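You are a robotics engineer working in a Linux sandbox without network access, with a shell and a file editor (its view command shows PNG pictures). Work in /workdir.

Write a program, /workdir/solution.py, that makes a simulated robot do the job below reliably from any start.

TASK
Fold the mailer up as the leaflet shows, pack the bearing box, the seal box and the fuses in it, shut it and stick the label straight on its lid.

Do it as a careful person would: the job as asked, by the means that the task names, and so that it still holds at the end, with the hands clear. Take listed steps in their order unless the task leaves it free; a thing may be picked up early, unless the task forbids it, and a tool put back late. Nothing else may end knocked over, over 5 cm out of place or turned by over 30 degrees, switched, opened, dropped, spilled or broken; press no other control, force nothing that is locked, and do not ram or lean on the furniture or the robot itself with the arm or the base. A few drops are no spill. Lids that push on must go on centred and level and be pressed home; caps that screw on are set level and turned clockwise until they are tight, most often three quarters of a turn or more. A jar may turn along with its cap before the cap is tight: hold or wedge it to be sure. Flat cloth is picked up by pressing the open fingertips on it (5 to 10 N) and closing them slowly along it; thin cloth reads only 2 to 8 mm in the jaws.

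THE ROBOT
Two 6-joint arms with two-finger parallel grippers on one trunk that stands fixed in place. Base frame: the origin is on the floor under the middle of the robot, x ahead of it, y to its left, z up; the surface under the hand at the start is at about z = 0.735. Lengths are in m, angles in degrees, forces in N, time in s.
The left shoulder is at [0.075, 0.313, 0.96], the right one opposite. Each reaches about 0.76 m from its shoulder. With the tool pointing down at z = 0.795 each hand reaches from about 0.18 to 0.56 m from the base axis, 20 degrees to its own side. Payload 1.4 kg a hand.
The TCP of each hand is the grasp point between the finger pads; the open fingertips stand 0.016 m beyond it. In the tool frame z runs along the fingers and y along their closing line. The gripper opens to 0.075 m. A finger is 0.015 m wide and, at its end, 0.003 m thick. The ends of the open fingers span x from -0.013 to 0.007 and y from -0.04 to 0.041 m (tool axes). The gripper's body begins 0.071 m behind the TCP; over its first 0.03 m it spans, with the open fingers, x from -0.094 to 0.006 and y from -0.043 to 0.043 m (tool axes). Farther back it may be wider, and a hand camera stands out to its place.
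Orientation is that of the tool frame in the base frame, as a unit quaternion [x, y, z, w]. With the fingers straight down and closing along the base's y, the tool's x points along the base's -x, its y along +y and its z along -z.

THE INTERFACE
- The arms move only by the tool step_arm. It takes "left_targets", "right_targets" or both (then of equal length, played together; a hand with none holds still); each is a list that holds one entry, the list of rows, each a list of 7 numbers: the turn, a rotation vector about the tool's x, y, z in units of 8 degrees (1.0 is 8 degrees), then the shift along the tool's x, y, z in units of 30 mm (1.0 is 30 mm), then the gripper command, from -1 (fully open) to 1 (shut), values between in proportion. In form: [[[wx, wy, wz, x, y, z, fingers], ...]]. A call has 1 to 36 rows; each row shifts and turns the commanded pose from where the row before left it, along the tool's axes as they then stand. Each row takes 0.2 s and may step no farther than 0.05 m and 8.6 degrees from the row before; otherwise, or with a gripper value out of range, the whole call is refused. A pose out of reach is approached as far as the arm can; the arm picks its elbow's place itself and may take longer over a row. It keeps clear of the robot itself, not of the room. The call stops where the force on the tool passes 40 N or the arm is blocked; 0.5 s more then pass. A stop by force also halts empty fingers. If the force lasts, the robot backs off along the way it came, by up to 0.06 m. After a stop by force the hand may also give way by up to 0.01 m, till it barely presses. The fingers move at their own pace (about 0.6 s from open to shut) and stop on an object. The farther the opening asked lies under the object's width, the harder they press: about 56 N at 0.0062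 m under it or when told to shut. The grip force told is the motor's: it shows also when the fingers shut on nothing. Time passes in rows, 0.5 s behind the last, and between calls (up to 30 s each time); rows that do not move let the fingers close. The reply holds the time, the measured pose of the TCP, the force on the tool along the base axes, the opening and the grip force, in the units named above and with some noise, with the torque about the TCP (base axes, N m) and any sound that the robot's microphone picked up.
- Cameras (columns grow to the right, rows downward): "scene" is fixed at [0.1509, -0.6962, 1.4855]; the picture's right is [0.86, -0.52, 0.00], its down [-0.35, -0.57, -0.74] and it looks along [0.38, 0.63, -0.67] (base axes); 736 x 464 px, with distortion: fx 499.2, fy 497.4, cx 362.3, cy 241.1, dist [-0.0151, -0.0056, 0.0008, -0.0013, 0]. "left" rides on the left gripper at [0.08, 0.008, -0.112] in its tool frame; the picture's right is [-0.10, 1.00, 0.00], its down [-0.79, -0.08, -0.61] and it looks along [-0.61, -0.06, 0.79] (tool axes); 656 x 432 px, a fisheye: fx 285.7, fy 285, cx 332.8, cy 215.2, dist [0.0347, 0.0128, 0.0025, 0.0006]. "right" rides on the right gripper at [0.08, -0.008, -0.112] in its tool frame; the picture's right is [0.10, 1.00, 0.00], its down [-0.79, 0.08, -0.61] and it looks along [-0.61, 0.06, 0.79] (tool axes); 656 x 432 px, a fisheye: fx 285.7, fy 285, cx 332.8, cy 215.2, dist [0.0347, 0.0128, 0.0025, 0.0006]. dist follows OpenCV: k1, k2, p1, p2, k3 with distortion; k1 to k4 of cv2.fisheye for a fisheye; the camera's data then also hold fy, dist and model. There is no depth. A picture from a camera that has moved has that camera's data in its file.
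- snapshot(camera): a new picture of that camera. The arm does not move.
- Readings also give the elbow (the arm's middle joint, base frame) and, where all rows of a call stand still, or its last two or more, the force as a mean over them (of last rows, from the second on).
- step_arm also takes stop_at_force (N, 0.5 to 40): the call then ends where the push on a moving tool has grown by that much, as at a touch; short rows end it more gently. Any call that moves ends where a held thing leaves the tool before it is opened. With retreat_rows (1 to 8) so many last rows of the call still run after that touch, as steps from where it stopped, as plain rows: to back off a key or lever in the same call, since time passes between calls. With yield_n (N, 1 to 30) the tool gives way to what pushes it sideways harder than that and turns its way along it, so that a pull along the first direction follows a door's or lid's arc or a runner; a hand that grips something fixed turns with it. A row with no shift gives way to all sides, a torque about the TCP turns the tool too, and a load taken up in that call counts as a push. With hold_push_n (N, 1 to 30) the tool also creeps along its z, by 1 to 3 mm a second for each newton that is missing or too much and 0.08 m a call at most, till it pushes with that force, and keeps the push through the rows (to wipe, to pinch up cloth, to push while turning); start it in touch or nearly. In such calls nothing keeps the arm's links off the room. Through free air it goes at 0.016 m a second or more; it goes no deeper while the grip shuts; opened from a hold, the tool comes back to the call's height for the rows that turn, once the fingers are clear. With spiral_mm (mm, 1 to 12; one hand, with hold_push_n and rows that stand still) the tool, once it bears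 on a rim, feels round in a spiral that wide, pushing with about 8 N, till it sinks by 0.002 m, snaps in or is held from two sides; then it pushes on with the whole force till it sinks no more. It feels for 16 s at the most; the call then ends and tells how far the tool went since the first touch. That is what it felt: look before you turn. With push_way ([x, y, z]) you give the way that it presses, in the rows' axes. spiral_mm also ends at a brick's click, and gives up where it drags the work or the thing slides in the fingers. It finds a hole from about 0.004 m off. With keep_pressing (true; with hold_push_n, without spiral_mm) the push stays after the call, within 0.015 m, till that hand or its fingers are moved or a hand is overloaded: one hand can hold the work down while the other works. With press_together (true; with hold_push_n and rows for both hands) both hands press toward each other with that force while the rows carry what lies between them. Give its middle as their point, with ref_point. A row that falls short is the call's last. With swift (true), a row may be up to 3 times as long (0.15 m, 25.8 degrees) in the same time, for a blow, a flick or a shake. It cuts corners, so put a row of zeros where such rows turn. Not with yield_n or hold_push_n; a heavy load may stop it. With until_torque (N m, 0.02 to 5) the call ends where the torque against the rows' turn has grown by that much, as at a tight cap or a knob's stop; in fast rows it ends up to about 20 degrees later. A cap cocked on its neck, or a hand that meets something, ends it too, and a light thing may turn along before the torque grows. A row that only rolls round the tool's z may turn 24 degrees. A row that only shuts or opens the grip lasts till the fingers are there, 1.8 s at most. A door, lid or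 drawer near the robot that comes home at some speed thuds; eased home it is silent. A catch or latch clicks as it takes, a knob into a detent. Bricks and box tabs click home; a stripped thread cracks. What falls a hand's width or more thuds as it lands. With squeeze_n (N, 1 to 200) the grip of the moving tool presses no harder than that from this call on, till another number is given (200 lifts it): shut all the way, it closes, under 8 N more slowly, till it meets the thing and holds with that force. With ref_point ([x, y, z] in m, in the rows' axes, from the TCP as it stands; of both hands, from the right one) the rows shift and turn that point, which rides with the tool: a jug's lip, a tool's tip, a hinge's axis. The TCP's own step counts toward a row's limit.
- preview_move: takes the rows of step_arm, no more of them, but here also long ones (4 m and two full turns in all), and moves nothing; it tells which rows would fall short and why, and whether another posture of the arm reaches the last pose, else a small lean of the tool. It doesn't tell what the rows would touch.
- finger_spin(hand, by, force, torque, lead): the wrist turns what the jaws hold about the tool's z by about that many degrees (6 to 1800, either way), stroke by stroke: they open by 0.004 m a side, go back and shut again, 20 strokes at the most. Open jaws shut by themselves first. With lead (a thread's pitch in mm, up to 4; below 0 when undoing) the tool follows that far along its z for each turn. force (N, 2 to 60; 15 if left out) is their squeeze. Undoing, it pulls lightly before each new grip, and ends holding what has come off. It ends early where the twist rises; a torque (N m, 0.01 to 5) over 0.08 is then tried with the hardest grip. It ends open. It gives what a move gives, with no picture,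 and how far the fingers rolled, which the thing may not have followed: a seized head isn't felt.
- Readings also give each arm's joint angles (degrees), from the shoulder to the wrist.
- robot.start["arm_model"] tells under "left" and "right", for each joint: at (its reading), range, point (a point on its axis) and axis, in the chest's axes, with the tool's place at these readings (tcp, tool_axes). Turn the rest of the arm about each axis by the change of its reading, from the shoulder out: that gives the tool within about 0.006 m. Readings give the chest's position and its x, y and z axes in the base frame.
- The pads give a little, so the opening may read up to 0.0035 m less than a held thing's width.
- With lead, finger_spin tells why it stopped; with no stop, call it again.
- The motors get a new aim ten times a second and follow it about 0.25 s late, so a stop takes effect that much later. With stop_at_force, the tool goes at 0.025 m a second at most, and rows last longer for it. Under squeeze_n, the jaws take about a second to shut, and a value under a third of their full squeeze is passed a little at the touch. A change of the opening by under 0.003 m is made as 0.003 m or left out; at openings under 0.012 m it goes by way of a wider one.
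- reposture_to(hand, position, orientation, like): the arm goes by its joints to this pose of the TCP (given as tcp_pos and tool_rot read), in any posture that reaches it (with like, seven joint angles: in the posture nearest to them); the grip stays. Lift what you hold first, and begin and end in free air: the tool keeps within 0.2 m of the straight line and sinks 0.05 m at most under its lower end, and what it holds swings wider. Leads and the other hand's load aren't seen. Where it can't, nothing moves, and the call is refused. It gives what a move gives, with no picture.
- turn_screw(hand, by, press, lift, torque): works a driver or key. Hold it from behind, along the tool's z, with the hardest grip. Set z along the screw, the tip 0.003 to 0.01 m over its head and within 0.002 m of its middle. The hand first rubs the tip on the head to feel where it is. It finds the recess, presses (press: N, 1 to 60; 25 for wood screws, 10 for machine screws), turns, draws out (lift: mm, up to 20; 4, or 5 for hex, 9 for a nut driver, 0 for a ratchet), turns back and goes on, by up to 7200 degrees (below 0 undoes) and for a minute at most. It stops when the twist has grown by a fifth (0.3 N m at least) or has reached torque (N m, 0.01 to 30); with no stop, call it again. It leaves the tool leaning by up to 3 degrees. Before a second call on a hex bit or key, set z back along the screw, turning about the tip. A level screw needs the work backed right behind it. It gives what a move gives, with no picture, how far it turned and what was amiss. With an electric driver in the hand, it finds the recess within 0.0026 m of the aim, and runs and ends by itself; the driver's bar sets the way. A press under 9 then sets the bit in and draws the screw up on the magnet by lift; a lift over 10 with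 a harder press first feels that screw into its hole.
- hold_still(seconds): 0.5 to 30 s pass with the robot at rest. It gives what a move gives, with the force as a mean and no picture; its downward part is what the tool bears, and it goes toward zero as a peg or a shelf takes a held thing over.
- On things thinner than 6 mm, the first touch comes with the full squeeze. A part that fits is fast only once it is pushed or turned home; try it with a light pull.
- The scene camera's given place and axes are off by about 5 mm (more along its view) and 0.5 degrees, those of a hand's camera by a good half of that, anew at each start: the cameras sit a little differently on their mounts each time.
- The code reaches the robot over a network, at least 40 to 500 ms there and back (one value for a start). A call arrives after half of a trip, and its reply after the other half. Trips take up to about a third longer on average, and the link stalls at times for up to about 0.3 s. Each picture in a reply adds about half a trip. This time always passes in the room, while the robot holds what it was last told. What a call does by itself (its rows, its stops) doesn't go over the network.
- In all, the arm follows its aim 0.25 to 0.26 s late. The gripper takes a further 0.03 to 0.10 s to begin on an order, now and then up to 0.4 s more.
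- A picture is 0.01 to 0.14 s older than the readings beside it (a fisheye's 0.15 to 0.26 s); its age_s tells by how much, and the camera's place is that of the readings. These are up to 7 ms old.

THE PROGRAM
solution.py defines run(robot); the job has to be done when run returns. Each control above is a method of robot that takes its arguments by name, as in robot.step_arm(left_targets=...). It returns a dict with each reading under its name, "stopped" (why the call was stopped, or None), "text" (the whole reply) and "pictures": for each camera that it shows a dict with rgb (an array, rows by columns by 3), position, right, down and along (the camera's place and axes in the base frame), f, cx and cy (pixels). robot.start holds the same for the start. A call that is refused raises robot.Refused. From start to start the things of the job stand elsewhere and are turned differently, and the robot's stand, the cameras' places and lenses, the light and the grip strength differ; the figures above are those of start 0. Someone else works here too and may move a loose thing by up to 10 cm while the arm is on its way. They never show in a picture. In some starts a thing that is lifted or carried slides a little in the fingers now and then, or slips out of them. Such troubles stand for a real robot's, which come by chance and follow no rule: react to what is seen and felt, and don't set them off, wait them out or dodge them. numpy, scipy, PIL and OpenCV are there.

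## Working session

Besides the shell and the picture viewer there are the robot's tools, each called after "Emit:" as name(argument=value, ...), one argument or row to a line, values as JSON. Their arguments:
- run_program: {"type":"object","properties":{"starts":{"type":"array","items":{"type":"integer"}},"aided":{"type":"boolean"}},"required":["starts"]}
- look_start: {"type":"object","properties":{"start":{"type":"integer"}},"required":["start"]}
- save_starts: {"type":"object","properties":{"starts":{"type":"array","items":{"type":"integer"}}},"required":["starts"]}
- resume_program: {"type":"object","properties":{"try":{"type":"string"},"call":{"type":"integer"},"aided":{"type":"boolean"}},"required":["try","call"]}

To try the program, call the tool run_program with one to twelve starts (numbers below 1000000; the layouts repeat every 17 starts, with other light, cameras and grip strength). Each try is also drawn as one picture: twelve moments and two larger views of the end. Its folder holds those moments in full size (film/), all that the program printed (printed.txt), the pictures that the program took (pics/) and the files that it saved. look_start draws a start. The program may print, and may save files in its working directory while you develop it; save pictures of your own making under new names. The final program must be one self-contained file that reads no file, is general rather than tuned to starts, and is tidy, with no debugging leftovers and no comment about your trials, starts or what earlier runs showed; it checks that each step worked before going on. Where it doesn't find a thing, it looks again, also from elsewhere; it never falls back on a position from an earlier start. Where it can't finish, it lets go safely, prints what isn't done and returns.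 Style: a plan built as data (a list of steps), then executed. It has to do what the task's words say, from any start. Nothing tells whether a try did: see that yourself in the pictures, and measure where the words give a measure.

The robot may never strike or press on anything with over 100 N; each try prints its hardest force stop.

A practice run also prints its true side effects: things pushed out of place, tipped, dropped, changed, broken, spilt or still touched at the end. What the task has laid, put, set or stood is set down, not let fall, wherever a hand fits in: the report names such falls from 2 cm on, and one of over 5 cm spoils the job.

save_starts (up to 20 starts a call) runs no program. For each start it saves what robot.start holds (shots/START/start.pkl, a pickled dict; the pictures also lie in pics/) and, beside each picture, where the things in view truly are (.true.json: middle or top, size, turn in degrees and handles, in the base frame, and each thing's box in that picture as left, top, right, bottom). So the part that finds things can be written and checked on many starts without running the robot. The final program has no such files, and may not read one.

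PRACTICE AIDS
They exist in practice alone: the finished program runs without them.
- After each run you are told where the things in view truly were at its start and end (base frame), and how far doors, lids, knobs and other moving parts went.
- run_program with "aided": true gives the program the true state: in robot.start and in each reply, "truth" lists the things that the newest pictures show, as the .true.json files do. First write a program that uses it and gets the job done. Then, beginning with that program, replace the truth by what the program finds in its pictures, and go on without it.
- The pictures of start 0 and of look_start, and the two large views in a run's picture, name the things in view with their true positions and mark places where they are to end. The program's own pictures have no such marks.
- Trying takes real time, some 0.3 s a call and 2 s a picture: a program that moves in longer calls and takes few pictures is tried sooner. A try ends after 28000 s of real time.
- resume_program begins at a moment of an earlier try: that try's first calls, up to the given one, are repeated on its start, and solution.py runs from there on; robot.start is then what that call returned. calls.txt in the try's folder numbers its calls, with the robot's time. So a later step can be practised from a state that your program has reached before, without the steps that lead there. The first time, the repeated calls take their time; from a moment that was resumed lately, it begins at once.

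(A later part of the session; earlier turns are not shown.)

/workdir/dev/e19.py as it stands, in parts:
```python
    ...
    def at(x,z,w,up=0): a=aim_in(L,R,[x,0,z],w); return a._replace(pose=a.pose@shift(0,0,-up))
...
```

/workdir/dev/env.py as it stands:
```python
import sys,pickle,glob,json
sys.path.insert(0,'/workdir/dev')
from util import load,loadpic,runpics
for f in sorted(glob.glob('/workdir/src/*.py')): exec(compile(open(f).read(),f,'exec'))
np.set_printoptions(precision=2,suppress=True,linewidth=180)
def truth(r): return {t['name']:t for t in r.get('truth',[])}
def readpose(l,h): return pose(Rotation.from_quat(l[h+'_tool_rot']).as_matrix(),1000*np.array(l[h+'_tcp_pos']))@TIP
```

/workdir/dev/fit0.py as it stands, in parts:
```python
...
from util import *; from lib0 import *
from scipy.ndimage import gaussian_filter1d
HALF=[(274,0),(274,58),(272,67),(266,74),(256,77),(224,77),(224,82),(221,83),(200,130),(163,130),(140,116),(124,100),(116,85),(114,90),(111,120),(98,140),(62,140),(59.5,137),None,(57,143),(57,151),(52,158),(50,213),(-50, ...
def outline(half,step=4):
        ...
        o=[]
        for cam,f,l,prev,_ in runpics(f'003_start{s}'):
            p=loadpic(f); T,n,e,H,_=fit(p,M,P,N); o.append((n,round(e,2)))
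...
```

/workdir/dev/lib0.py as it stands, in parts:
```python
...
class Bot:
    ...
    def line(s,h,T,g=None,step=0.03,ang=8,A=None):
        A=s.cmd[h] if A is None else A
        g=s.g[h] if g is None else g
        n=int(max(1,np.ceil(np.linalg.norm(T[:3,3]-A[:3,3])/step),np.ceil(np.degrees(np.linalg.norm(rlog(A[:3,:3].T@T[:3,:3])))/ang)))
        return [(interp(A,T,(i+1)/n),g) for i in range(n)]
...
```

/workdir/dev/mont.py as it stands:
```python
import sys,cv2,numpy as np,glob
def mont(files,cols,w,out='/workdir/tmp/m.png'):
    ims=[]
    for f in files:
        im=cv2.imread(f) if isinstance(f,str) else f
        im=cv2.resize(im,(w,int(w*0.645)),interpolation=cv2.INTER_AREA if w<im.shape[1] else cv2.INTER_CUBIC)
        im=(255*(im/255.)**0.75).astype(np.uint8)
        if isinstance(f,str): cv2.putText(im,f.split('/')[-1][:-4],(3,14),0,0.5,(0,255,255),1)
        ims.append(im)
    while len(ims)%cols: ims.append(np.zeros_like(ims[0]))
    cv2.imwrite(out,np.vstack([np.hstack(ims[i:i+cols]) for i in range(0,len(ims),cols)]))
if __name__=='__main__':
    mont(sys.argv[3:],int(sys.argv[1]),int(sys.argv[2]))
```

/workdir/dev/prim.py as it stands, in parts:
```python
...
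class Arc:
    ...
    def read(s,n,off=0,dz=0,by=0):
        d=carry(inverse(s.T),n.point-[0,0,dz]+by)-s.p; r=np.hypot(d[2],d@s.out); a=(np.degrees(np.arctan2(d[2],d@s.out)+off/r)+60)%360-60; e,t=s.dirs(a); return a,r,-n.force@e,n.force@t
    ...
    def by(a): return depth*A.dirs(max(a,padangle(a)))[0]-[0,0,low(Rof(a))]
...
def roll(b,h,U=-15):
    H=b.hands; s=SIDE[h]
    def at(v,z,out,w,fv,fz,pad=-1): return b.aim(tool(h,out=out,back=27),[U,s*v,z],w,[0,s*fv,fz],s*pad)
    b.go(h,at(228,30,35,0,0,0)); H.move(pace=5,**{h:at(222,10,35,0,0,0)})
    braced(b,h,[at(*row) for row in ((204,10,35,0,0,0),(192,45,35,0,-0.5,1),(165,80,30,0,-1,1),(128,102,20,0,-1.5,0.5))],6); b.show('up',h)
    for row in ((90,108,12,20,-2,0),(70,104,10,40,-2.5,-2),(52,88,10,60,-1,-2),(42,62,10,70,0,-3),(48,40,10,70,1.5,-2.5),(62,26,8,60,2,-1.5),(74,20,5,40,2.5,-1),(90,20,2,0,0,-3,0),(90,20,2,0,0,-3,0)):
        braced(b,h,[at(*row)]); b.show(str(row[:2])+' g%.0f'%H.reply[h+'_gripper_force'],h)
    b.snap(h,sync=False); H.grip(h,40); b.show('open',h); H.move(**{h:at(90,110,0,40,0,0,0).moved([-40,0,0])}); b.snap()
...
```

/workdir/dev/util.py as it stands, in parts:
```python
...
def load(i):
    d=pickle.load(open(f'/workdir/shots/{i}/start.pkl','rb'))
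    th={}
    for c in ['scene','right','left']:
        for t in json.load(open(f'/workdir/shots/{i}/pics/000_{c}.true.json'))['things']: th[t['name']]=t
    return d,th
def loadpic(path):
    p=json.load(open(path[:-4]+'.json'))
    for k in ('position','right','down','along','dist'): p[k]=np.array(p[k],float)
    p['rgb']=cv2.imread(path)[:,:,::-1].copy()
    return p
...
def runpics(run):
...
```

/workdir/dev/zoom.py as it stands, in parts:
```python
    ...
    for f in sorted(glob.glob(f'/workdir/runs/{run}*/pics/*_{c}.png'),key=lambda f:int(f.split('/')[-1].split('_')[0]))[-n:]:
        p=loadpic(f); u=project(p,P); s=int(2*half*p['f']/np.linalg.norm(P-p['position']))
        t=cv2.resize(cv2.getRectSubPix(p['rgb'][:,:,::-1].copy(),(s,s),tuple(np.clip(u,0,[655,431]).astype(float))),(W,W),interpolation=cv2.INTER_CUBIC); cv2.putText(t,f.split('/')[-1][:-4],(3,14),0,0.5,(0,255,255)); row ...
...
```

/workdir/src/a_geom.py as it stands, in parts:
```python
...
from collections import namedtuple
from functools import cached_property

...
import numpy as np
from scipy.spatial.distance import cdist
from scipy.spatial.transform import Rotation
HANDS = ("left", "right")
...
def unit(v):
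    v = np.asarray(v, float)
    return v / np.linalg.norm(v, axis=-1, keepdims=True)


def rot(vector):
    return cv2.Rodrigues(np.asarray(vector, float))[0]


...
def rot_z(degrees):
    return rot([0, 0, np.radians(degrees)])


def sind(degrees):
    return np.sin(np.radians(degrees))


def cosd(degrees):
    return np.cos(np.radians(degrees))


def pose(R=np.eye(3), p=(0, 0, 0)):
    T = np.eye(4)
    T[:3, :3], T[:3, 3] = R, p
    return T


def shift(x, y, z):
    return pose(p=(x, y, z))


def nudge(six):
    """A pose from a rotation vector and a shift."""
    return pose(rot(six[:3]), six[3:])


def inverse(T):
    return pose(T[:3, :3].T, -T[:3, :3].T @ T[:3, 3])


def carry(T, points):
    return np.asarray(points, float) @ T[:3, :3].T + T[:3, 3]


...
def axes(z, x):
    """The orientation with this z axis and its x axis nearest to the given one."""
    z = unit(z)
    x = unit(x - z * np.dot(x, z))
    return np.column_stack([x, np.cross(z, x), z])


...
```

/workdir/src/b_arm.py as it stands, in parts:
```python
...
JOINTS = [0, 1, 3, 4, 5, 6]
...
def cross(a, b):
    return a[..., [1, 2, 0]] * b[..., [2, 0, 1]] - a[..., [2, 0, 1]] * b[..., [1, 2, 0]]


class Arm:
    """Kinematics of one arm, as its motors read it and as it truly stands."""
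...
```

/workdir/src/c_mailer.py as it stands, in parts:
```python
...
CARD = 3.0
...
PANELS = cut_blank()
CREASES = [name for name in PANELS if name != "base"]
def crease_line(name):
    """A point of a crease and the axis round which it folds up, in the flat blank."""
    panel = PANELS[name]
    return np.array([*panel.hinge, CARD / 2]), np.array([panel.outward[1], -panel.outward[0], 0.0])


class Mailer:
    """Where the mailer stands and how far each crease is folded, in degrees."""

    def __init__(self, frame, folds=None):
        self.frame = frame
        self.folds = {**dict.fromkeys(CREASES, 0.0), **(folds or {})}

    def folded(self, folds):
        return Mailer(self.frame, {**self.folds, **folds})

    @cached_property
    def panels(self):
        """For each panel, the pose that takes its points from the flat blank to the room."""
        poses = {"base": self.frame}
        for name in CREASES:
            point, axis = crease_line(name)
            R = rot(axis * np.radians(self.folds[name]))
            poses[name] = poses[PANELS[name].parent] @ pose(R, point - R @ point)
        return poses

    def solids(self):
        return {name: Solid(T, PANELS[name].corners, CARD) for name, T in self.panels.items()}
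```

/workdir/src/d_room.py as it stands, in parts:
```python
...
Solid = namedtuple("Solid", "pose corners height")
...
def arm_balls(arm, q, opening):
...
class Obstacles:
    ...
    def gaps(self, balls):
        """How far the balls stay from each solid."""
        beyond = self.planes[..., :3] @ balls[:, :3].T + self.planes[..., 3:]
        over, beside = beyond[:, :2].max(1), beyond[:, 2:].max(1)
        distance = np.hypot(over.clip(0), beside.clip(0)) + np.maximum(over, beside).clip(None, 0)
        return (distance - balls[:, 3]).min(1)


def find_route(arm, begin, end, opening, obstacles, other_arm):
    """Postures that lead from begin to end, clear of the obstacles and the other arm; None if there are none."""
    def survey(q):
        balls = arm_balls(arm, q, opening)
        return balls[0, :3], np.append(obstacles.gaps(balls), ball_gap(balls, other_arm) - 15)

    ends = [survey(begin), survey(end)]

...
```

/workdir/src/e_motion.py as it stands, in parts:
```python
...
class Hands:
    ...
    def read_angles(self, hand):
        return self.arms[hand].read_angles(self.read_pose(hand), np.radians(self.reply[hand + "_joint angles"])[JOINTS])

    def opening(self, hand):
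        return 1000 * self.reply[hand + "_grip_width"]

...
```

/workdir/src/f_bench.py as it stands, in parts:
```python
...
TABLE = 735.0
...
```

View /workdir/tmp/m.png

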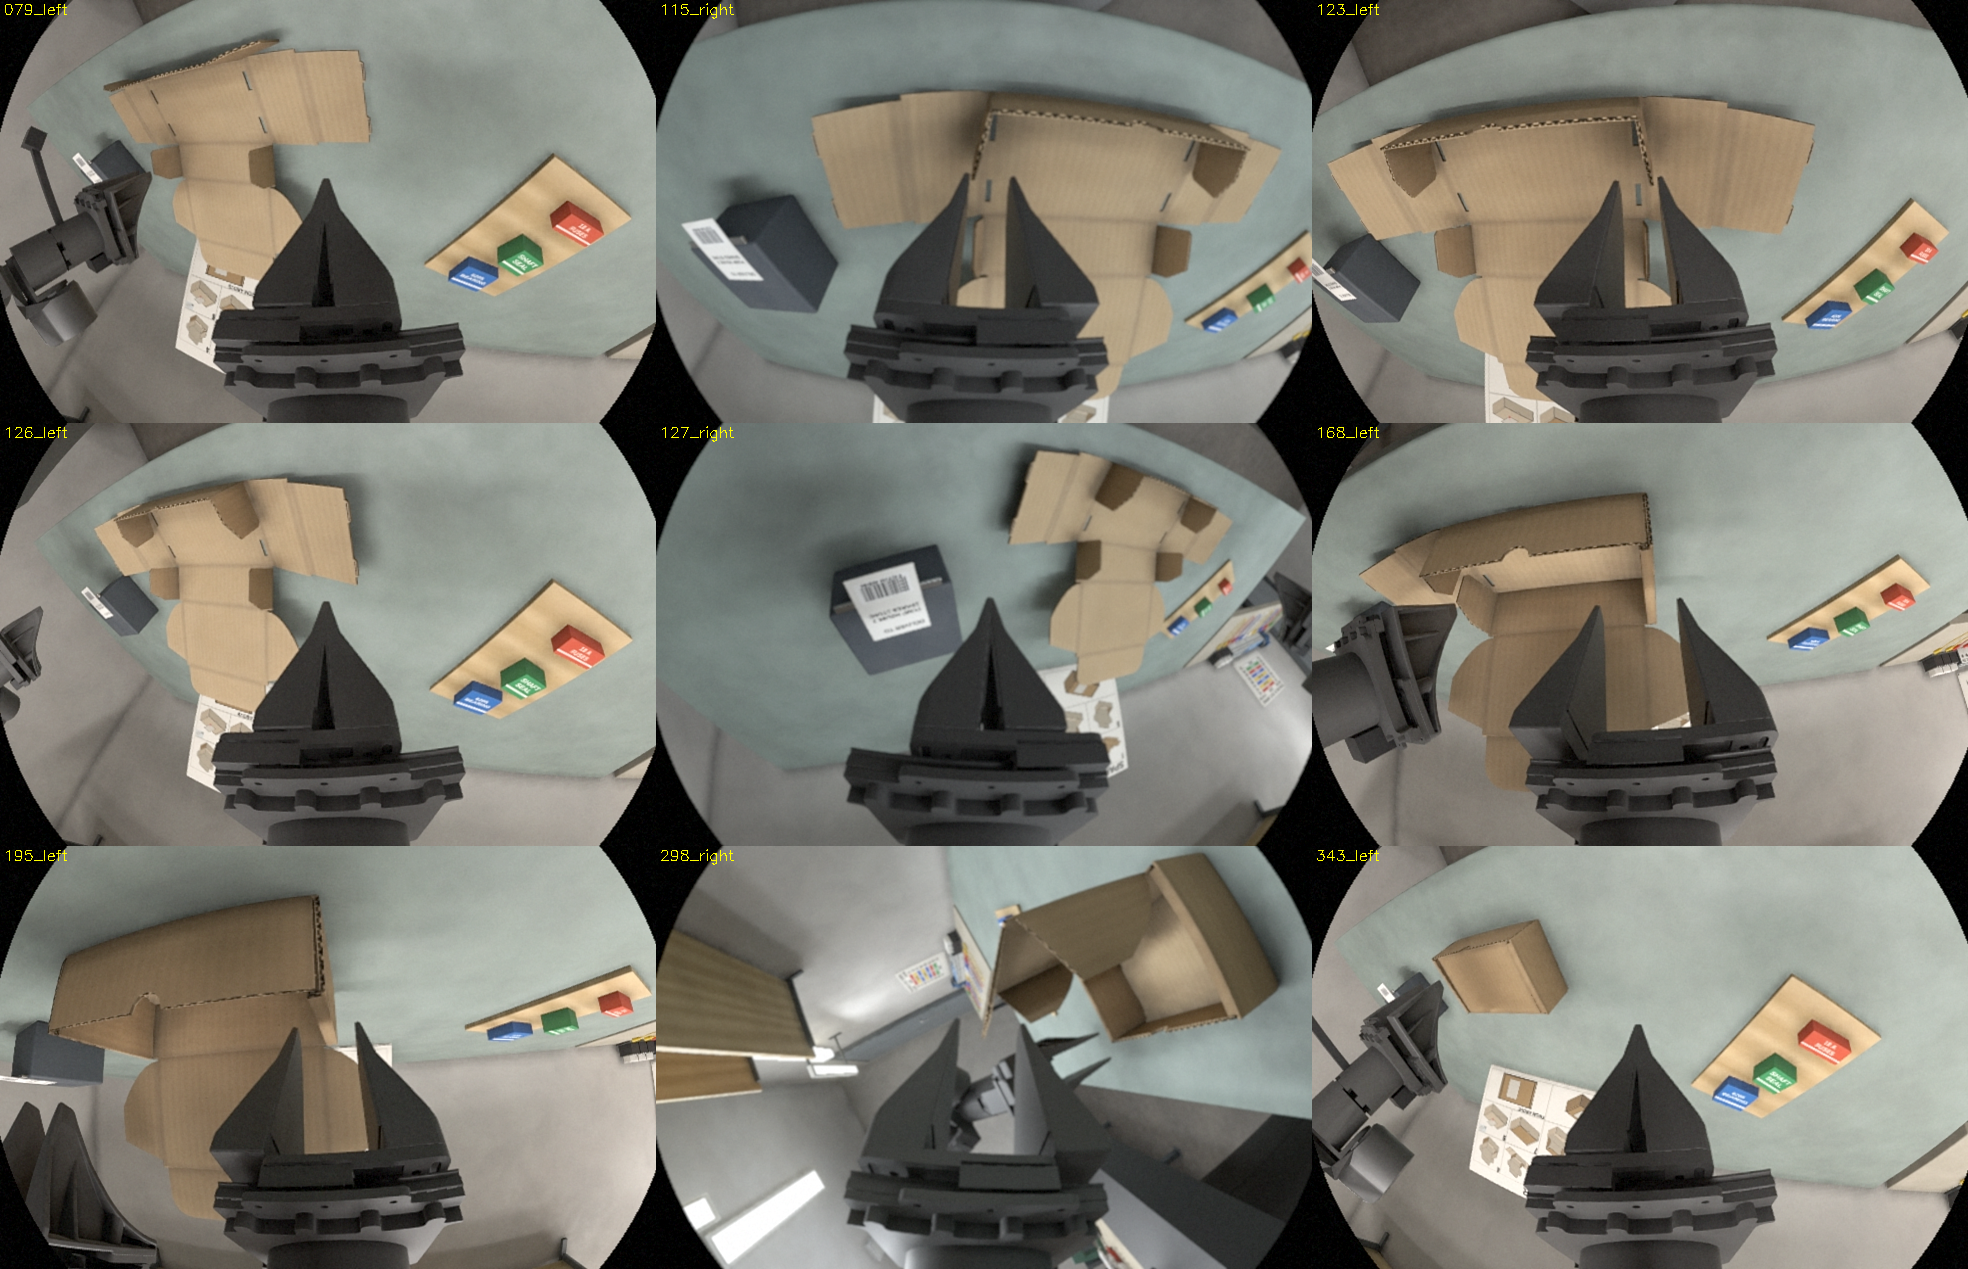

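```bash
cd /workdir; cat > tmp/col.py <<'E'
exec(open('/workdir/dev/env.py').read())
from mont import mont
ims=[]
for i,c in ((0,'right'),(4,'left'),(7,'right'),(8,'scene'),(6,'left'),(2,'scene')):
    d,th=load(i); rgb=cv2.GaussianBlur(d['pictures'][c]['rgb'].astype(np.float32),(0,0),0.8)
    L=np.log(rgb+12); a=L[...,0]-L[...,1]; b=L[...,2]-L[...,1]; l=rgb.mean(2)
    im=np.full((420,650,3),255,np.uint8); k=(l>15)
    x=np.clip((a[k]*350+260).astype(int),0,649); y=np.clip((210-b[k]*350).astype(int),0,419)
    for g in np.arange(-.6,1.1,.2): cv2.line(im,(int(g*350+260),0),(int(g*350+260),420),(0,0,0) if abs(g)<.01 else (220,220,220)); cv2.line(im,(0,int(210-g*350)),(650,int(210-g*350)),(0,0,0) if abs(g)<.01 else (220,220,220))
    im[y,x]=rgb[k][:,::-1]; ims.append(im)
cv2.imwrite('tmp/m.png',np.vstack([np.hstack(ims[:3]),np.hstack(ims[3:])]))
for i in range(17):
    d,th=load(i); o=''
    for c in ('left','right','scene'):
        rgb=cv2.GaussianBlur(d['pictures'][c]['rgb'].astype(np.float32),(0,0),0.8); L=np.log(rgb+12); a=L[...,0]-L[...,1]; b=L[...,2]-L[...,1]
        k=(a+b*0.8<-0.06)&(rgb.mean(2)>50); t=np.median(rgb[k],0); o+=f' {c[0]} {k.mean():.2f} {t.round()} a{np.median(a[k]):.2f} b{np.median(b[k]):.2f}'
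    print(i,o)
E
python3 tmp/col.py
```

```text
0  l 0.36 [141. 150. 138.] a-0.05 b-0.07 r 0.45 [138. 143. 123.] a-0.10 b-0.04 s 0.26 [113. 120. 116.] a-0.06 b-0.03
1  l 0.34 [138. 144. 134.] a-0.05 b-0.06 r 0.44 [133. 138. 122.] a-0.08 b-0.06 s 0.35 [108. 118. 107.] a-0.09 b-0.06
2  l 0.62 [145. 149. 133.] a-0.09 b-0.06 r 0.38 [140. 148. 136.] a-0.06 b-0.07 s 0.27 [152. 155. 136.] a-0.04 b-0.10
3  l 0.42 [131. 134. 118.] a-0.06 b-0.08 r 0.36 [126. 133. 123.] a-0.04 b-0.07 s 0.33 [129. 139. 129.] a-0.08 b-0.06
4  l 0.26 [98. 99. 87.] a-0.01 b-0.10 r 0.32 [141. 142. 130.] a-0.01 b-0.08 s 0.30 [129. 126. 110.] a0.02 b-0.12
5  l 0.42 [156. 169. 153.] a-0.08 b-0.08 r 0.30 [154. 164. 146.] a-0.06 b-0.09 s 0.35 [138. 145. 122.] a-0.06 b-0.09
6  l 0.37 [145. 159. 151.] a-0.10 b-0.02 r 0.29 [158. 168. 159.] a-0.06 b-0.05 s 0.33 [118. 132. 129.] a-0.10 b-0.01
7  l 0.22 [144. 157. 148.] a-0.09 b-0.02 r 0.25 [101. 113. 116.] a-0.10 b0.02 s 0.20 [109. 117. 111.] a-0.06 b-0.04
8  l 0.53 [166. 155. 131.] a-0.02 b-0.13 r 0.58 [133. 123.  93.] a-0.03 b-0.14 s 0.37 [182. 183. 157.] a-0.02 b-0.12
9  l 0.44 [128. 141. 130.] a-0.09 b-0.06 r 0.41 [126. 133. 116.] a-0.05 b-0.09 s 0.28 [117. 124. 112.] a-0.05 b-0.08
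10  l 0.20 [169. 184. 175.] a-0.08 b-0.04 r 0.38 [124. 132. 114.] a-0.09 b-0.06 s 0.29 [ 98. 110. 100.] a-0.10 b-0.04
11  l 0.31 [202. 214. 204.] a-0.06 b-0.04 r 0.33 [171. 175. 163.] a-0.02 b-0.06 s 0.24 [125. 132. 123.] a-0.05 b-0.06
12  l 0.43 [145. 149. 133.] a-0.07 b-0.06 r 0.40 [137. 147. 138.] a-0.07 b-0.05 s 0.30 [137. 147. 135.] a-0.08 b-0.07
13  l 0.53 [134. 135. 121.] a-0.09 b-0.06 r 0.36 [110. 120. 113.] a-0.08 b-0.05 s 0.23 [150. 153. 139.] a-0.02 b-0.09
14  l 0.40 [150. 160. 155.] a-0.07 b-0.03 r 0.31 [126. 139. 135.] a-0.08 b-0.02 s 0.25 [119. 123. 113.] a-0.02 b-0.08
15  l 0.41 [127. 135. 130.] a-0.11 b-0.03 r 0.39 [120. 130. 122.] a-0.10 b-0.04 s 0.29 [104. 113. 106.] a-0.10 b-0.05
16  l 0.50 [172. 168. 142.] a-0.06 b-0.10 r 0.54 [135. 132. 112.] a-0.07 b-0.09 s 0.30 [139. 142. 119.] a-0.05 b-0.12
```

View /workdir/tmp/m.png

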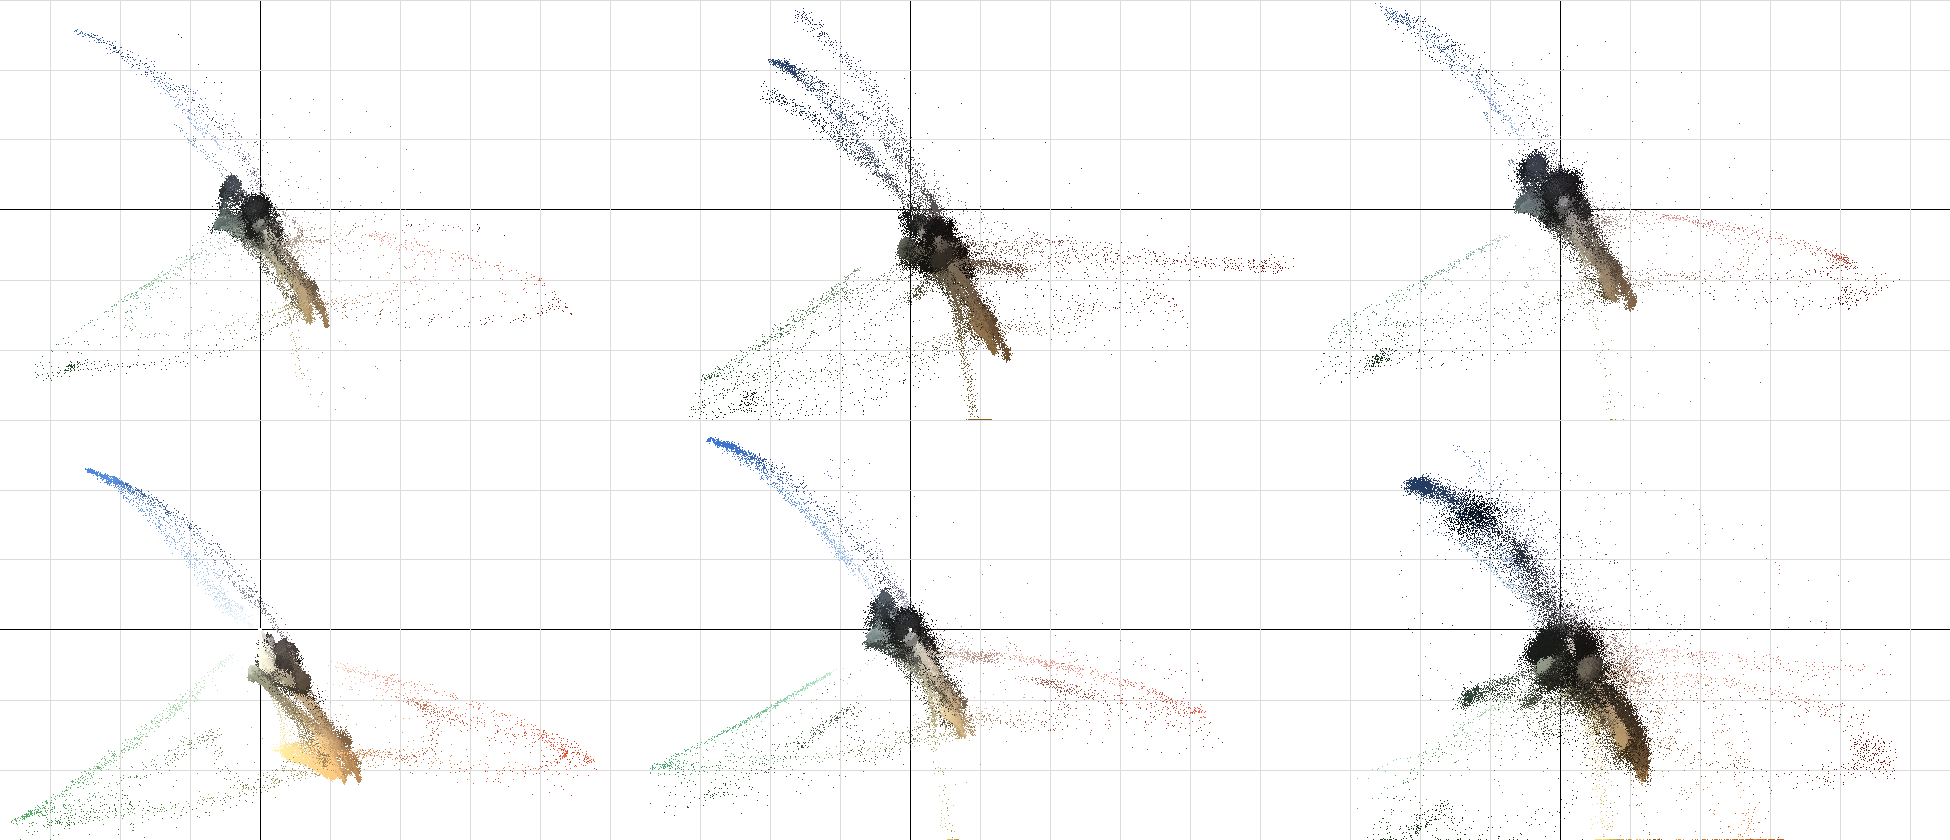

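```bash
cd /workdir
python3 - <<'E'
s=open('/workdir/src/d_room.py').read()
s=s.replace('''        return (distance - balls[:, 3]).min(1)
''','''        return (distance - balls[:, 3]).min(1)

    def hits(self, eye, rays):
        """For each ray from the eye, the first solid that it meets and how far off that is."""
        toward = self.planes[..., :3] @ rays.T + 1e-9
        depths = -(self.planes @ np.append(eye, 1))[..., None] / toward
        enter, leave = np.where(toward < 0, depths, 0).max(1), np.where(toward > 0, depths, np.inf).min(1)
        enter[leave <= enter.clip(0)] = np.inf
        return enter.argmin(0), enter.min(0)
''')
open('/workdir/src/d_room.py','w').write(s)
E
cat > src/g_camera.py <<'E'
# ---------------------------------------------------------------- pictures

def given_camera(data):
    R = Rotation.from_matrix(np.array([data["right"], data["down"], data["along"]]).T).as_matrix()
    return pose(R, 1000 * np.array(data["position"]))


class Picture:
    """A picture whose colours are told against the green of the table. What the balls hide is left out."""

    def __init__(self, data, camera, balls):
        self.camera, self.fisheye, self.lens = camera, data["model"] == "fisheye", np.array(data["dist"])
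        self.focal, self.middle = np.array([data["f"], data["fy"]]), np.array([data["cx"], data["cy"]])
        colours = cv2.GaussianBlur(data["rgb"].astype(np.float32), (0, 0), 0.8)
        red, green, blue = np.log(colours + 12).transpose(2, 0, 1)
        shades = np.array([np.log(colours.mean(2) + 12), 0.6 * (red - green) - 0.8 * (blue - green),
                           -0.8 * (red - green) - 0.6 * (blue - green)])
        light, warmth, green = shades
        table = (light > 4.1) & (np.abs(warmth - 0.02) < 0.15) & (np.abs(green - 0.13) < 0.075)
        usual = np.median(shades[:, table], axis=1) if table.any() else np.float32([5, 0, 0.09])
        self.light, self.warmth, self.green = shades - usual[:, None, None]
        hidden = cv2.dilate(np.uint8(colours.max(2) < 9), np.ones((7, 7)))
        for x, y, z, radius in np.column_stack([carry(inverse(camera), balls[:, :3]), balls[:, 3]]):
            if z > radius:
                frame = axes([x, y, z], [1, 0, 0])
                rim = [x, y, z] + (radius + 2) * np.column_stack([cosd(RIM), sind(RIM)]) @ frame[:, :2].T
                cv2.fillPoly(hidden, [self.project(rim, np.eye(4)).clip(-4000, 4000).astype(np.int32)], 1)
        self.clear = np.float32(1 - hidden)

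    def project(self, points, camera=None):
        x, y, z = np.moveaxis(carry(inverse(self.camera if camera is None else camera), points), -1, 0)
        k = self.lens
        if self.fisheye:
            r = np.hypot(x, y) + 1e-9
            angle = np.arctan2(r, z)
            scale = angle * np.polyval([*k[3::-1], 1], angle ** 2) / r
            x, y = x * scale, y * scale
        else:
            x, y = (x / z.clip(1)).clip(-1.3, 1.3), (y / z.clip(1)).clip(-1.3, 1.3)
            r2 = x * x + y * y
            scale = np.polyval([k[4], k[1], k[0], 1], r2) + 2 * k[2] * y + 2 * k[3] * x
            x, y = x * scale + k[3] * r2, y * scale + k[2] * r2
        return np.stack([x, y], -1) * self.focal + self.middle

    def sample(self, image, points):
        return read_pixels(image, self.project(points))


RIM = np.arange(0, 360, 30)


def read_pixels(image, pixels):
    grid = np.float32(pixels).reshape(-1, pixels.shape[-2], 2)
    return cv2.remap(image, grid, None, cv2.INTER_LINEAR).reshape(pixels.shape[:-1])


def level_grid(frame, reach, cell, height=0):
    steps = np.arange(-reach, reach + 1) * cell
    return carry(frame, np.stack(np.meshgrid(steps, steps, height, indexing="ij"), -1)[:, :, 0])


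def card_paint(picture):
    return picture.warmth / 0.3 - 2 * (np.abs(picture.green + 0.04) - 0.15).clip(0)


def blob_paint(mask, gap):
    """The patches of a mask with their print filled in."""
    mask = cv2.morphologyEx(np.uint8(mask), cv2.MORPH_OPEN, np.ones((2, 2)), anchor=(0, 0)) & np.uint8(mask)
    count, patches = cv2.connectedComponents(cv2.dilate(mask, np.ones((gap, gap))))
    paint = np.zeros(mask.shape, np.float32)
    sizes = np.bincount(patches[mask > 0], minlength=count)
    for patch in np.argsort(-sizes)[:6]:
        if sizes[patch] > 12:
            cv2.fillPoly(paint, [cv2.convexHull(cv2.findNonZero(mask * (patches == patch)))], 1)
    return cv2.GaussianBlur(paint, (0, 0), 0.8)


# ---------------------------------------------------------------- fitting shapes to pictures

Edges = namedtuple("Edges", "points normals owners outline")
Fit = namedtuple("Fit", "thing share count cameras certainty")
EDGE_STEP = 6.0
CAMERA_DOUBT = np.r_[np.radians([0.2] * 3), [1.0] * 3]
SCENE_DOUBT = np.r_[np.radians([0.4] * 3), [4.0] * 3]
LOOSE_CAMERA = np.r_[np.radians([5] * 3), [25.0] * 3]


@lru_cache
def prism_edges(corners, height):
    """Points on the edges of a prism, each with the normals of the two faces that meet there."""
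    corners = np.column_stack([corners, np.zeros(len(corners))])
    ends, up = np.roll(corners, -1, 0), np.array([0, 0, 1.0])
    sides, rows = unit(np.cross(ends - corners, up)), []
    for a, b, side, before in zip(corners, ends, sides, np.roll(sides, 1, 0)):
        for begin, end, face in ((a, b, -up), (a + height * up, b + height * up, up), (a, a + height * up, before)):
            count = int(np.linalg.norm(end - begin) / EDGE_STEP + 0.3)
            rows += [(begin + (end - begin) * (i + 0.5) / count, side, face) for i in range(count)]
    return np.array(rows).transpose(1, 0, 2)


def visible_edges(thing, eye, only=None, others=None):
    """The edges that show from the eye: the outline of the thing, and those between its differently lit parts."""
    solids, rows = thing.solids(), []
    for owner, (name, (T, corners, height)) in enumerate(solids.items()):
        if only is None or name in only:
            points, one, two = prism_edges(tuple(corners), height)
            rays = points - carry(inverse(T), eye)
            a, b = (rays * one).sum(1, keepdims=True), (rays * two).sum(1, keepdims=True)
            shown = (a * b < 0)[:, 0] & thing.is_straight(points)
            normals = unit(np.abs(b) * one + np.abs(a) * two) @ T[:3, :3].T
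            rows.append(np.column_stack([carry(T, points), normals, np.full(len(points), owner)])[shown])
    rows = np.vstack(rows)
    points, normals, owners = np.maximum(rows[:, :3], [-np.inf, -np.inf, TABLE + CARD / 2]), rows[:, 3:6], np.int_(rows[:, 6])
    solids = {**solids, **(others or {})}
    behind, depth = Obstacles(solids).hits(eye, unit(points + 2.6 * normals - eye))
    faces = np.array([solid.pose[:3, 2] for solid in solids.values()])
    outline = np.isinf(depth) | (behind >= len(solids) - len(others or {}))
    shown = (depth > np.linalg.norm(points - eye, axis=1) - 4) & (outline | (np.abs(faces @ faces.T)[owners, behind] < 0.85))
    return Edges(points[shown], normals[shown], owners[shown], outline[shown])


def edge_offsets(picture, paint, camera, edges, reach):
    """How far outward of each edge the picture shows it (nan if not at all), pixels to a mm, and whether it is in view."""
    pixels = picture.project(edges.points, camera)
    outward = picture.project(edges.points + edges.normals, camera) - pixels
    scale = np.linalg.norm(outward, axis=1) + 1e-9
    radius = np.clip(reach * scale, 2.5, 45)[:, None]
    steps = np.arange(-int(radius.max()) - 5, int(radius.max()) + 5.1, 0.5)
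    lines = pixels[:, None] + steps[:, None] * (outward / scale[:, None])[:, None]
    along = (outward / scale[:, None])[:, None, ::-1] * [1, -1]
    colour, light = (sum(read_pixels(image, lines + k * along) for k in (-1.5, 0, 1.5)) / 3 for image in (paint, picture.light))
    clear = read_pixels(picture.clear, lines) > 0.99
    profile = np.where(edges.outline[:, None], colour, 3 * light)
    slope, drop = -gaussian_filter1d(profile, 1.5, axis=1, order=1), profile[:, :-16] - profile[:, 16:]
    inner = (np.abs(slope[:, 8:-8]) > 0.045) & (colour[:, :-16] > 0.5) & (colour[:, 16:] > 0.5)
    slope = np.where(edges.outline[:, None], slope, np.abs(slope))
    before, here, after = slope[:, 7:-9], slope[:, 8:-8], slope[:, 9:-7]
    likely = (np.where(edges.outline[:, None], (drop > 0.45) & (colour[:, :-16] > 0.55), inner) & (here > before) & (here >= after)
              & clear[:, :-16] & clear[:, 16:] & (np.abs(steps[8:-8]) <= radius))
    best = np.arange(len(pixels)), np.argmax(likely * here * (1 - 0.4 * np.abs(steps[8:-8]) / radius), axis=1)
    bend = np.where(likely[best], (before - 2 * here + after)[best], np.nan)
    middle = len(steps) // 2
    return ((steps[8:-8][best[1]] + 0.25 * (before - after)[best] / bend) / scale, scale,
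            clear[:, middle - 10:middle + 11].all(1))


def fit_thing(pictures, guess, reaches=(20, 12, 7, 4, 2.5, 2.5), camera_doubt=None, others=None):
    """Moves a thing, its loose parts and a little the cameras, till its edges lie on those in the pictures."""
    paints = [guess.paint(picture) for picture in pictures]
    doubts = np.concatenate([guess.doubts] + [camera_doubt if camera_doubt is not None else
                                              CAMERA_DOUBT if picture.fisheye else SCENE_DOUBT for picture in pictures])
    own, change = len(guess.doubts), np.zeros(len(doubts))

    def state():
        return guess.changed(change[:own]), [p.camera @ nudge(six) for p, six in zip(pictures, change[own:].reshape(-1, 6))]

    for reach in reaches:
        (thing, cameras), rows = state(), []
        for i, (picture, paint, camera) in enumerate(zip(pictures, paints, cameras)):
            edges = visible_edges(thing, camera[:3, 3], others=others)
            if len(edges.points):
                offsets, scale, in_view = edge_offsets(picture, paint, camera, edges, reach)
                normals, J = edges.normals @ camera[:3, :3], np.zeros((len(offsets), len(doubts)))
                J[:, :own] = thing.edge_motion(edges)
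                J[:, own + 6 * i:own + 6 * i + 6] = -np.hstack([cross(carry(inverse(camera), edges.points), normals), normals])
                noise = np.hypot(0.5 / scale, np.where(edges.outline, 0.4, 1.5))
                rows.append(np.column_stack([offsets, noise, edges.outline & in_view, J]))
        rows = np.vstack([np.zeros((0, 3 + len(doubts))), *rows])
        expected, rows = rows[:, 2].sum(), rows[np.isfinite(rows[:, 0])]
        (offsets, noise, counted), J, step = rows[:, :3].T, rows[:, 3:], np.zeros(len(doubts))
        for width in reach * np.array([1, 0.5, 0.25, 0.25]):
            weights = 1 / (noise ** 2 + (width / 3) ** 2) / (1 + ((offsets - J @ step) / np.maximum(width, 1.5 * noise)) ** 2) ** 2
            certainty = J.T @ (J * weights[:, None])
            step = np.linalg.solve(certainty + np.diag(doubts ** -2), J.T @ (weights * offsets) - change / doubts ** 2)
        change += step
    count = (counted * (np.abs(offsets - J @ step) < 3 * noise)).sum()
    thing, cameras = state()
    return Fit(thing, count / max(expected, 1), count, cameras, certainty)


def search_thing(pictures, guess, reach, turn, margin=8):
    """The guess, shifted and turned on the table to where its outline suits the pictures best."""
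    cell, views = margin / 2, []
    for picture in pictures:
        edges = visible_edges(guess, picture.camera[:3, 3])
        points = [carry(inverse(guess.frame), edges.points + side * edges.normals)[edges.outline] for side in (-margin, margin)]
        views.append((picture, np.vstack(points), np.repeat([1, -1], edges.outline.sum())))
    radius = int(max(np.hypot(*points[:, :2].T).max() for _, points, _ in views) / cell) + 1
    turns, reach = np.linspace(-turn, turn, 1 + 2 * int(np.ceil(turn * radius / 150))), int(reach / cell)
    scores = np.zeros((len(turns), 2 * reach + 1, 2 * reach + 1))
    for picture, points, signs in views:
        paint = (guess.paint(picture).clip(0, 1) - 0.5) * picture.clear
        eye = carry(inverse(guess.frame), picture.camera[:3, 3])
        levels = 30 * np.round(points[:, 2] / 30)
        points = points + (points - eye) * np.clip((levels - points[:, 2]) / (points[:, 2] - eye[2]), -0.15, 0.15)[:, None]
        for level in np.unique(levels):
            layer = picture.sample(paint, level_grid(guess.frame, reach + radius, cell, level))
            for score, angle in zip(scores, turns):
                cells = np.round(points[levels == level] @ rot_z(angle).T / cell).clip(-radius, radius).astype(int) + radius
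                pattern = np.zeros((2 * radius + 1, 2 * radius + 1), np.float32)
                np.add.at(pattern, (cells[:, 0], cells[:, 1]), signs[levels == level])
                score += cv2.matchTemplate(layer, pattern, cv2.TM_CCORR)
    k, i, j = np.unravel_index(scores.argmax(), scores.shape)
    return guess.placed(guess.frame @ pose(rot_z(turns[k]), [(i - reach) * cell, (j - reach) * cell, 0]))


E
python3 - <<'E'
s=open('/workdir/src/a_geom.py').read()
s=s.replace("from functools import cached_property","from functools import cached_property, lru_cache").replace("from scipy.spatial.distance","from scipy.ndimage import gaussian_filter1d\nfrom scipy.spatial.distance")
open('/workdir/src/a_geom.py','w').write(s)
s=open('/workdir/src/c_mailer.py').read()
i=s.index('class Mailer:')
s=s[:i]+'''def hangs_on(name, crease):
    return name is not None and (name == crease or hangs_on(PANELS[name].parent, crease))


HANGS_ON = np.array([[hangs_on(name, crease) for crease in CREASES] for name in PANELS])


@dataclass(eq=False)
class Thing:
    """Something that can slide and turn on its support. The doubts tell how well its turn and its place are known."""
    frame: np.ndarray
    doubts: np.ndarray = field(default_factory=lambda: np.array([20.0, 50, 50]), kw_only=True)

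    def placed(self, frame):
        return replace(self, frame=frame)

    def changed(self, by):
        return self.placed(shift(by[1], by[2], 0) @ self.frame @ pose(rot_z(by[0])))

    def edge_motion(self, edges):
        turning = np.radians(cross(edges.points - self.frame[:3, 3], edges.normals)[:, 2])
        return np.column_stack([turning, edges.normals[:, :2]])

    def is_straight(self, points):
        return True


@dataclass(eq=False)
class Mailer(Thing):
    """Where the mailer stands and how far each crease is folded, in degrees."""
    folds: dict = field(default_factory=lambda: dict.fromkeys(CREASES, 0.0))
    doubts: np.ndarray = field(default_factory=lambda: np.r_[20.0, 50, 50, [4] * len(CREASES)], kw_only=True)

    def folded(self, folds):
        return replace(self, folds={**self.folds, **folds})

    @cached_property
    def panels(self):
        """For each panel, the pose that takes its points from the flat blank to the room."""
        poses = {"base": self.frame}
        for name in CREASES:
            point, axis = crease_line(name)
            R = rot(axis * np.radians(self.folds[name]))
            poses[name] = poses[PANELS[name].parent] @ pose(R, point - R @ point)
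        return poses

    def solids(self):
        return {name: Solid(T, PANELS[name].corners, CARD) for name, T in self.panels.items()}

    def changed(self, by):
        return super().changed(by).folded({name: self.folds[name] + more for name, more in zip(CREASES, by[3:])})

    def edge_motion(self, edges):
        folding = [cross(edges.points - carry(self.panels[name], point), edges.normals) @ self.panels[name][:3, :3] @ axis
                   for name, (point, axis) in zip(CREASES, map(crease_line, CREASES))]
        return np.hstack([super().edge_motion(edges), np.radians(folding).T * HANGS_ON[edges.owners]])

    def is_straight(self, points):
        """The lock tabs and the thumb notch break the edges that they lie on."""
        u, v = points[:, 0], np.abs(points[:, 1])
        return ~((v > 215) & (np.abs(np.abs(u) - 30) < 13) | (u < -114) & (v < 12))

    def paint(self, picture):
        return picture.warmth / 0.3 - 2 * (np.abs(picture.green + 0.04) - 0.15).clip(0)


'''
open('/workdir/src/c_mailer.py','w').write(s)
s=open('/workdir/src/a_geom.py').read()
s=s.replace("from functools","from dataclasses import dataclass, field, replace\nfrom functools")
open('/workdir/src/a_geom.py','w').write(s)
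s=open('/workdir/src/g_camera.py').read()
i=s.index('def card_paint'); j=s.index('def blob_paint'); s=s[:i]+s[j:]
open('/workdir/src/g_camera.py','w').write(s)
E
python3 --version
cat > tmp/t1.py <<'E'
exec(open('/workdir/dev/env.py').read())
import time
for s in (0,3,6):
    d,th=load(s); m=th['mailer']; F=pose(rot_z(m['yaw']+90),[m['centre'][0]*1000,m['centre'][1]*1000,TABLE]); arms={h:Arm(d,h) for h in HANDS}; o=[]; t0=time.time(); ts=0
    for cam,f,l,prev,sn in runpics(f'003_start{s}')[::3]:
        data=loadpic(f)
        for a in arms.values(): a.errors=np.zeros(18)
        balls=np.vstack([arm_balls(arms[h],np.radians(l[h+'_joint angles'])[JOINTS],l[h+'_grip_width']*1000) for h in HANDS])
        p=Picture(data,given_camera(data),balls); t1=time.time()
        g=search_thing([p],Mailer(F),90,15,12); ts+=time.time()-t1
        r=fit_thing([p],replace(g,doubts=np.full(19,1e-3)),camera_doubt=LOOSE_CAMERA); o.append(f'{r.count:.0f}/{r.share:.2f}')
    print(s,*o,time.time()-t0,ts)
E
python3 tmp/t1.py
```

```text
Python 3.13.15
0 167/0.97 229/0.97 114/0.94 194/0.95 167/0.94 169/0.98 194/0.97 145/0.98 167/0.98 150/0.96 182/0.99 169/0.94 175/0.95 174/0.95 142/0.99 180/0.93 140/0.99 150/0.94 186/0.97 159/0.95 165/0.99 178/0.96 149/0.99 158/0.98 76/0.89 2.6120991706848145 0.38094210624694824
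3 46/0.29 67/0.94 184/0.95 42/0.25 147/0.94 156/0.95 171/0.96 159/0.98 176/0.95 153/0.96 144/0.97 173/0.96 167/0.95 154/0.96 107/0.94 143/0.99 141/0.93 178/0.93 127/0.91 155/0.96 184/0.96 135/0.98 173/0.96 181/0.97 100/0.96 2.4956119060516357 0.36113810539245605
6 163/0.99 158/0.96 110/0.99 152/0.99 138/0.98 126/0.96 158/0.98 175/0.97 158/0.97 194/0.96 172/0.96 157/0.96 173/0.97 197/0.97 184/0.96 213/0.98 172/0.99 138/0.98 137/0.95 173/0.99 202/0.96 160/0.96 151/0.98 169/0.94 68/0.99 2.549004316329956 0.3713195323944092
```

```bash
cd /workdir; cat >> dev/env.py <<'E'
from mont import mont
def draw(data,p,things,camera=None,crop=0):
    im=cv2.resize(data['rgb'][:,:,::-1],None,fx=2,fy=2,interpolation=cv2.INTER_CUBIC); camera=p.camera if camera is None else camera
    im[cv2.resize(p.clear,None,fx=2,fy=2)<0.5]//=2; allp=[]
    for t in things:
        e=visible_edges(t,camera[:3,3]); px=p.project(e.points,camera)*2+0.5; allp.append(px)
        for q,o in zip(px,e.outline): cv2.circle(im,tuple(np.int32(q.clip(-999,9999)*16)),20,(0,0,255) if o else (255,80,0),-1,cv2.LINE_AA,4)
    if crop:
        px=np.vstack(allp).clip(0,im.shape[1::-1]); c=(px.min(0)+px.max(0))/2; w=max(np.ptp(px[:,0]),np.ptp(px[:,1])/.645)*crop+20; im=cv2.getRectSubPix(im,(int(w),int(w*.645)),tuple(c))
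    return im
E
cat > tmp/t1.py <<'E'
exec(open('/workdir/dev/env.py').read())
s=3; ims=[]
d,th=load(s); m=th['mailer']; F=pose(rot_z(m['yaw']+90),[m['centre'][0]*1000,m['centre'][1]*1000,TABLE]); arms={h:Arm(d,h) for h in HANDS}
for cam,f,l,prev,sn in runpics(f'003_start{s}')[:12:3]:
        data=loadpic(f)
        for a in arms.values(): a.errors=np.zeros(18)
        balls=np.vstack([arm_balls(arms[h],np.radians(l[h+'_joint angles'])[JOINTS],l[h+'_grip_width']*1000) for h in HANDS])
        p=Picture(data,given_camera(data),balls)
        g=search_thing([p],Mailer(F),90,15,12)
        r=fit_thing([p],replace(g,doubts=np.full(19,1e-3)),camera_doubt=LOOSE_CAMERA); ims+=[draw(data,p,[g]),draw(data,p,[r.thing],r.cameras[0])]
mont(ims,4,480)
E
python3 tmp/t1.py
```

```text
(no output)
```

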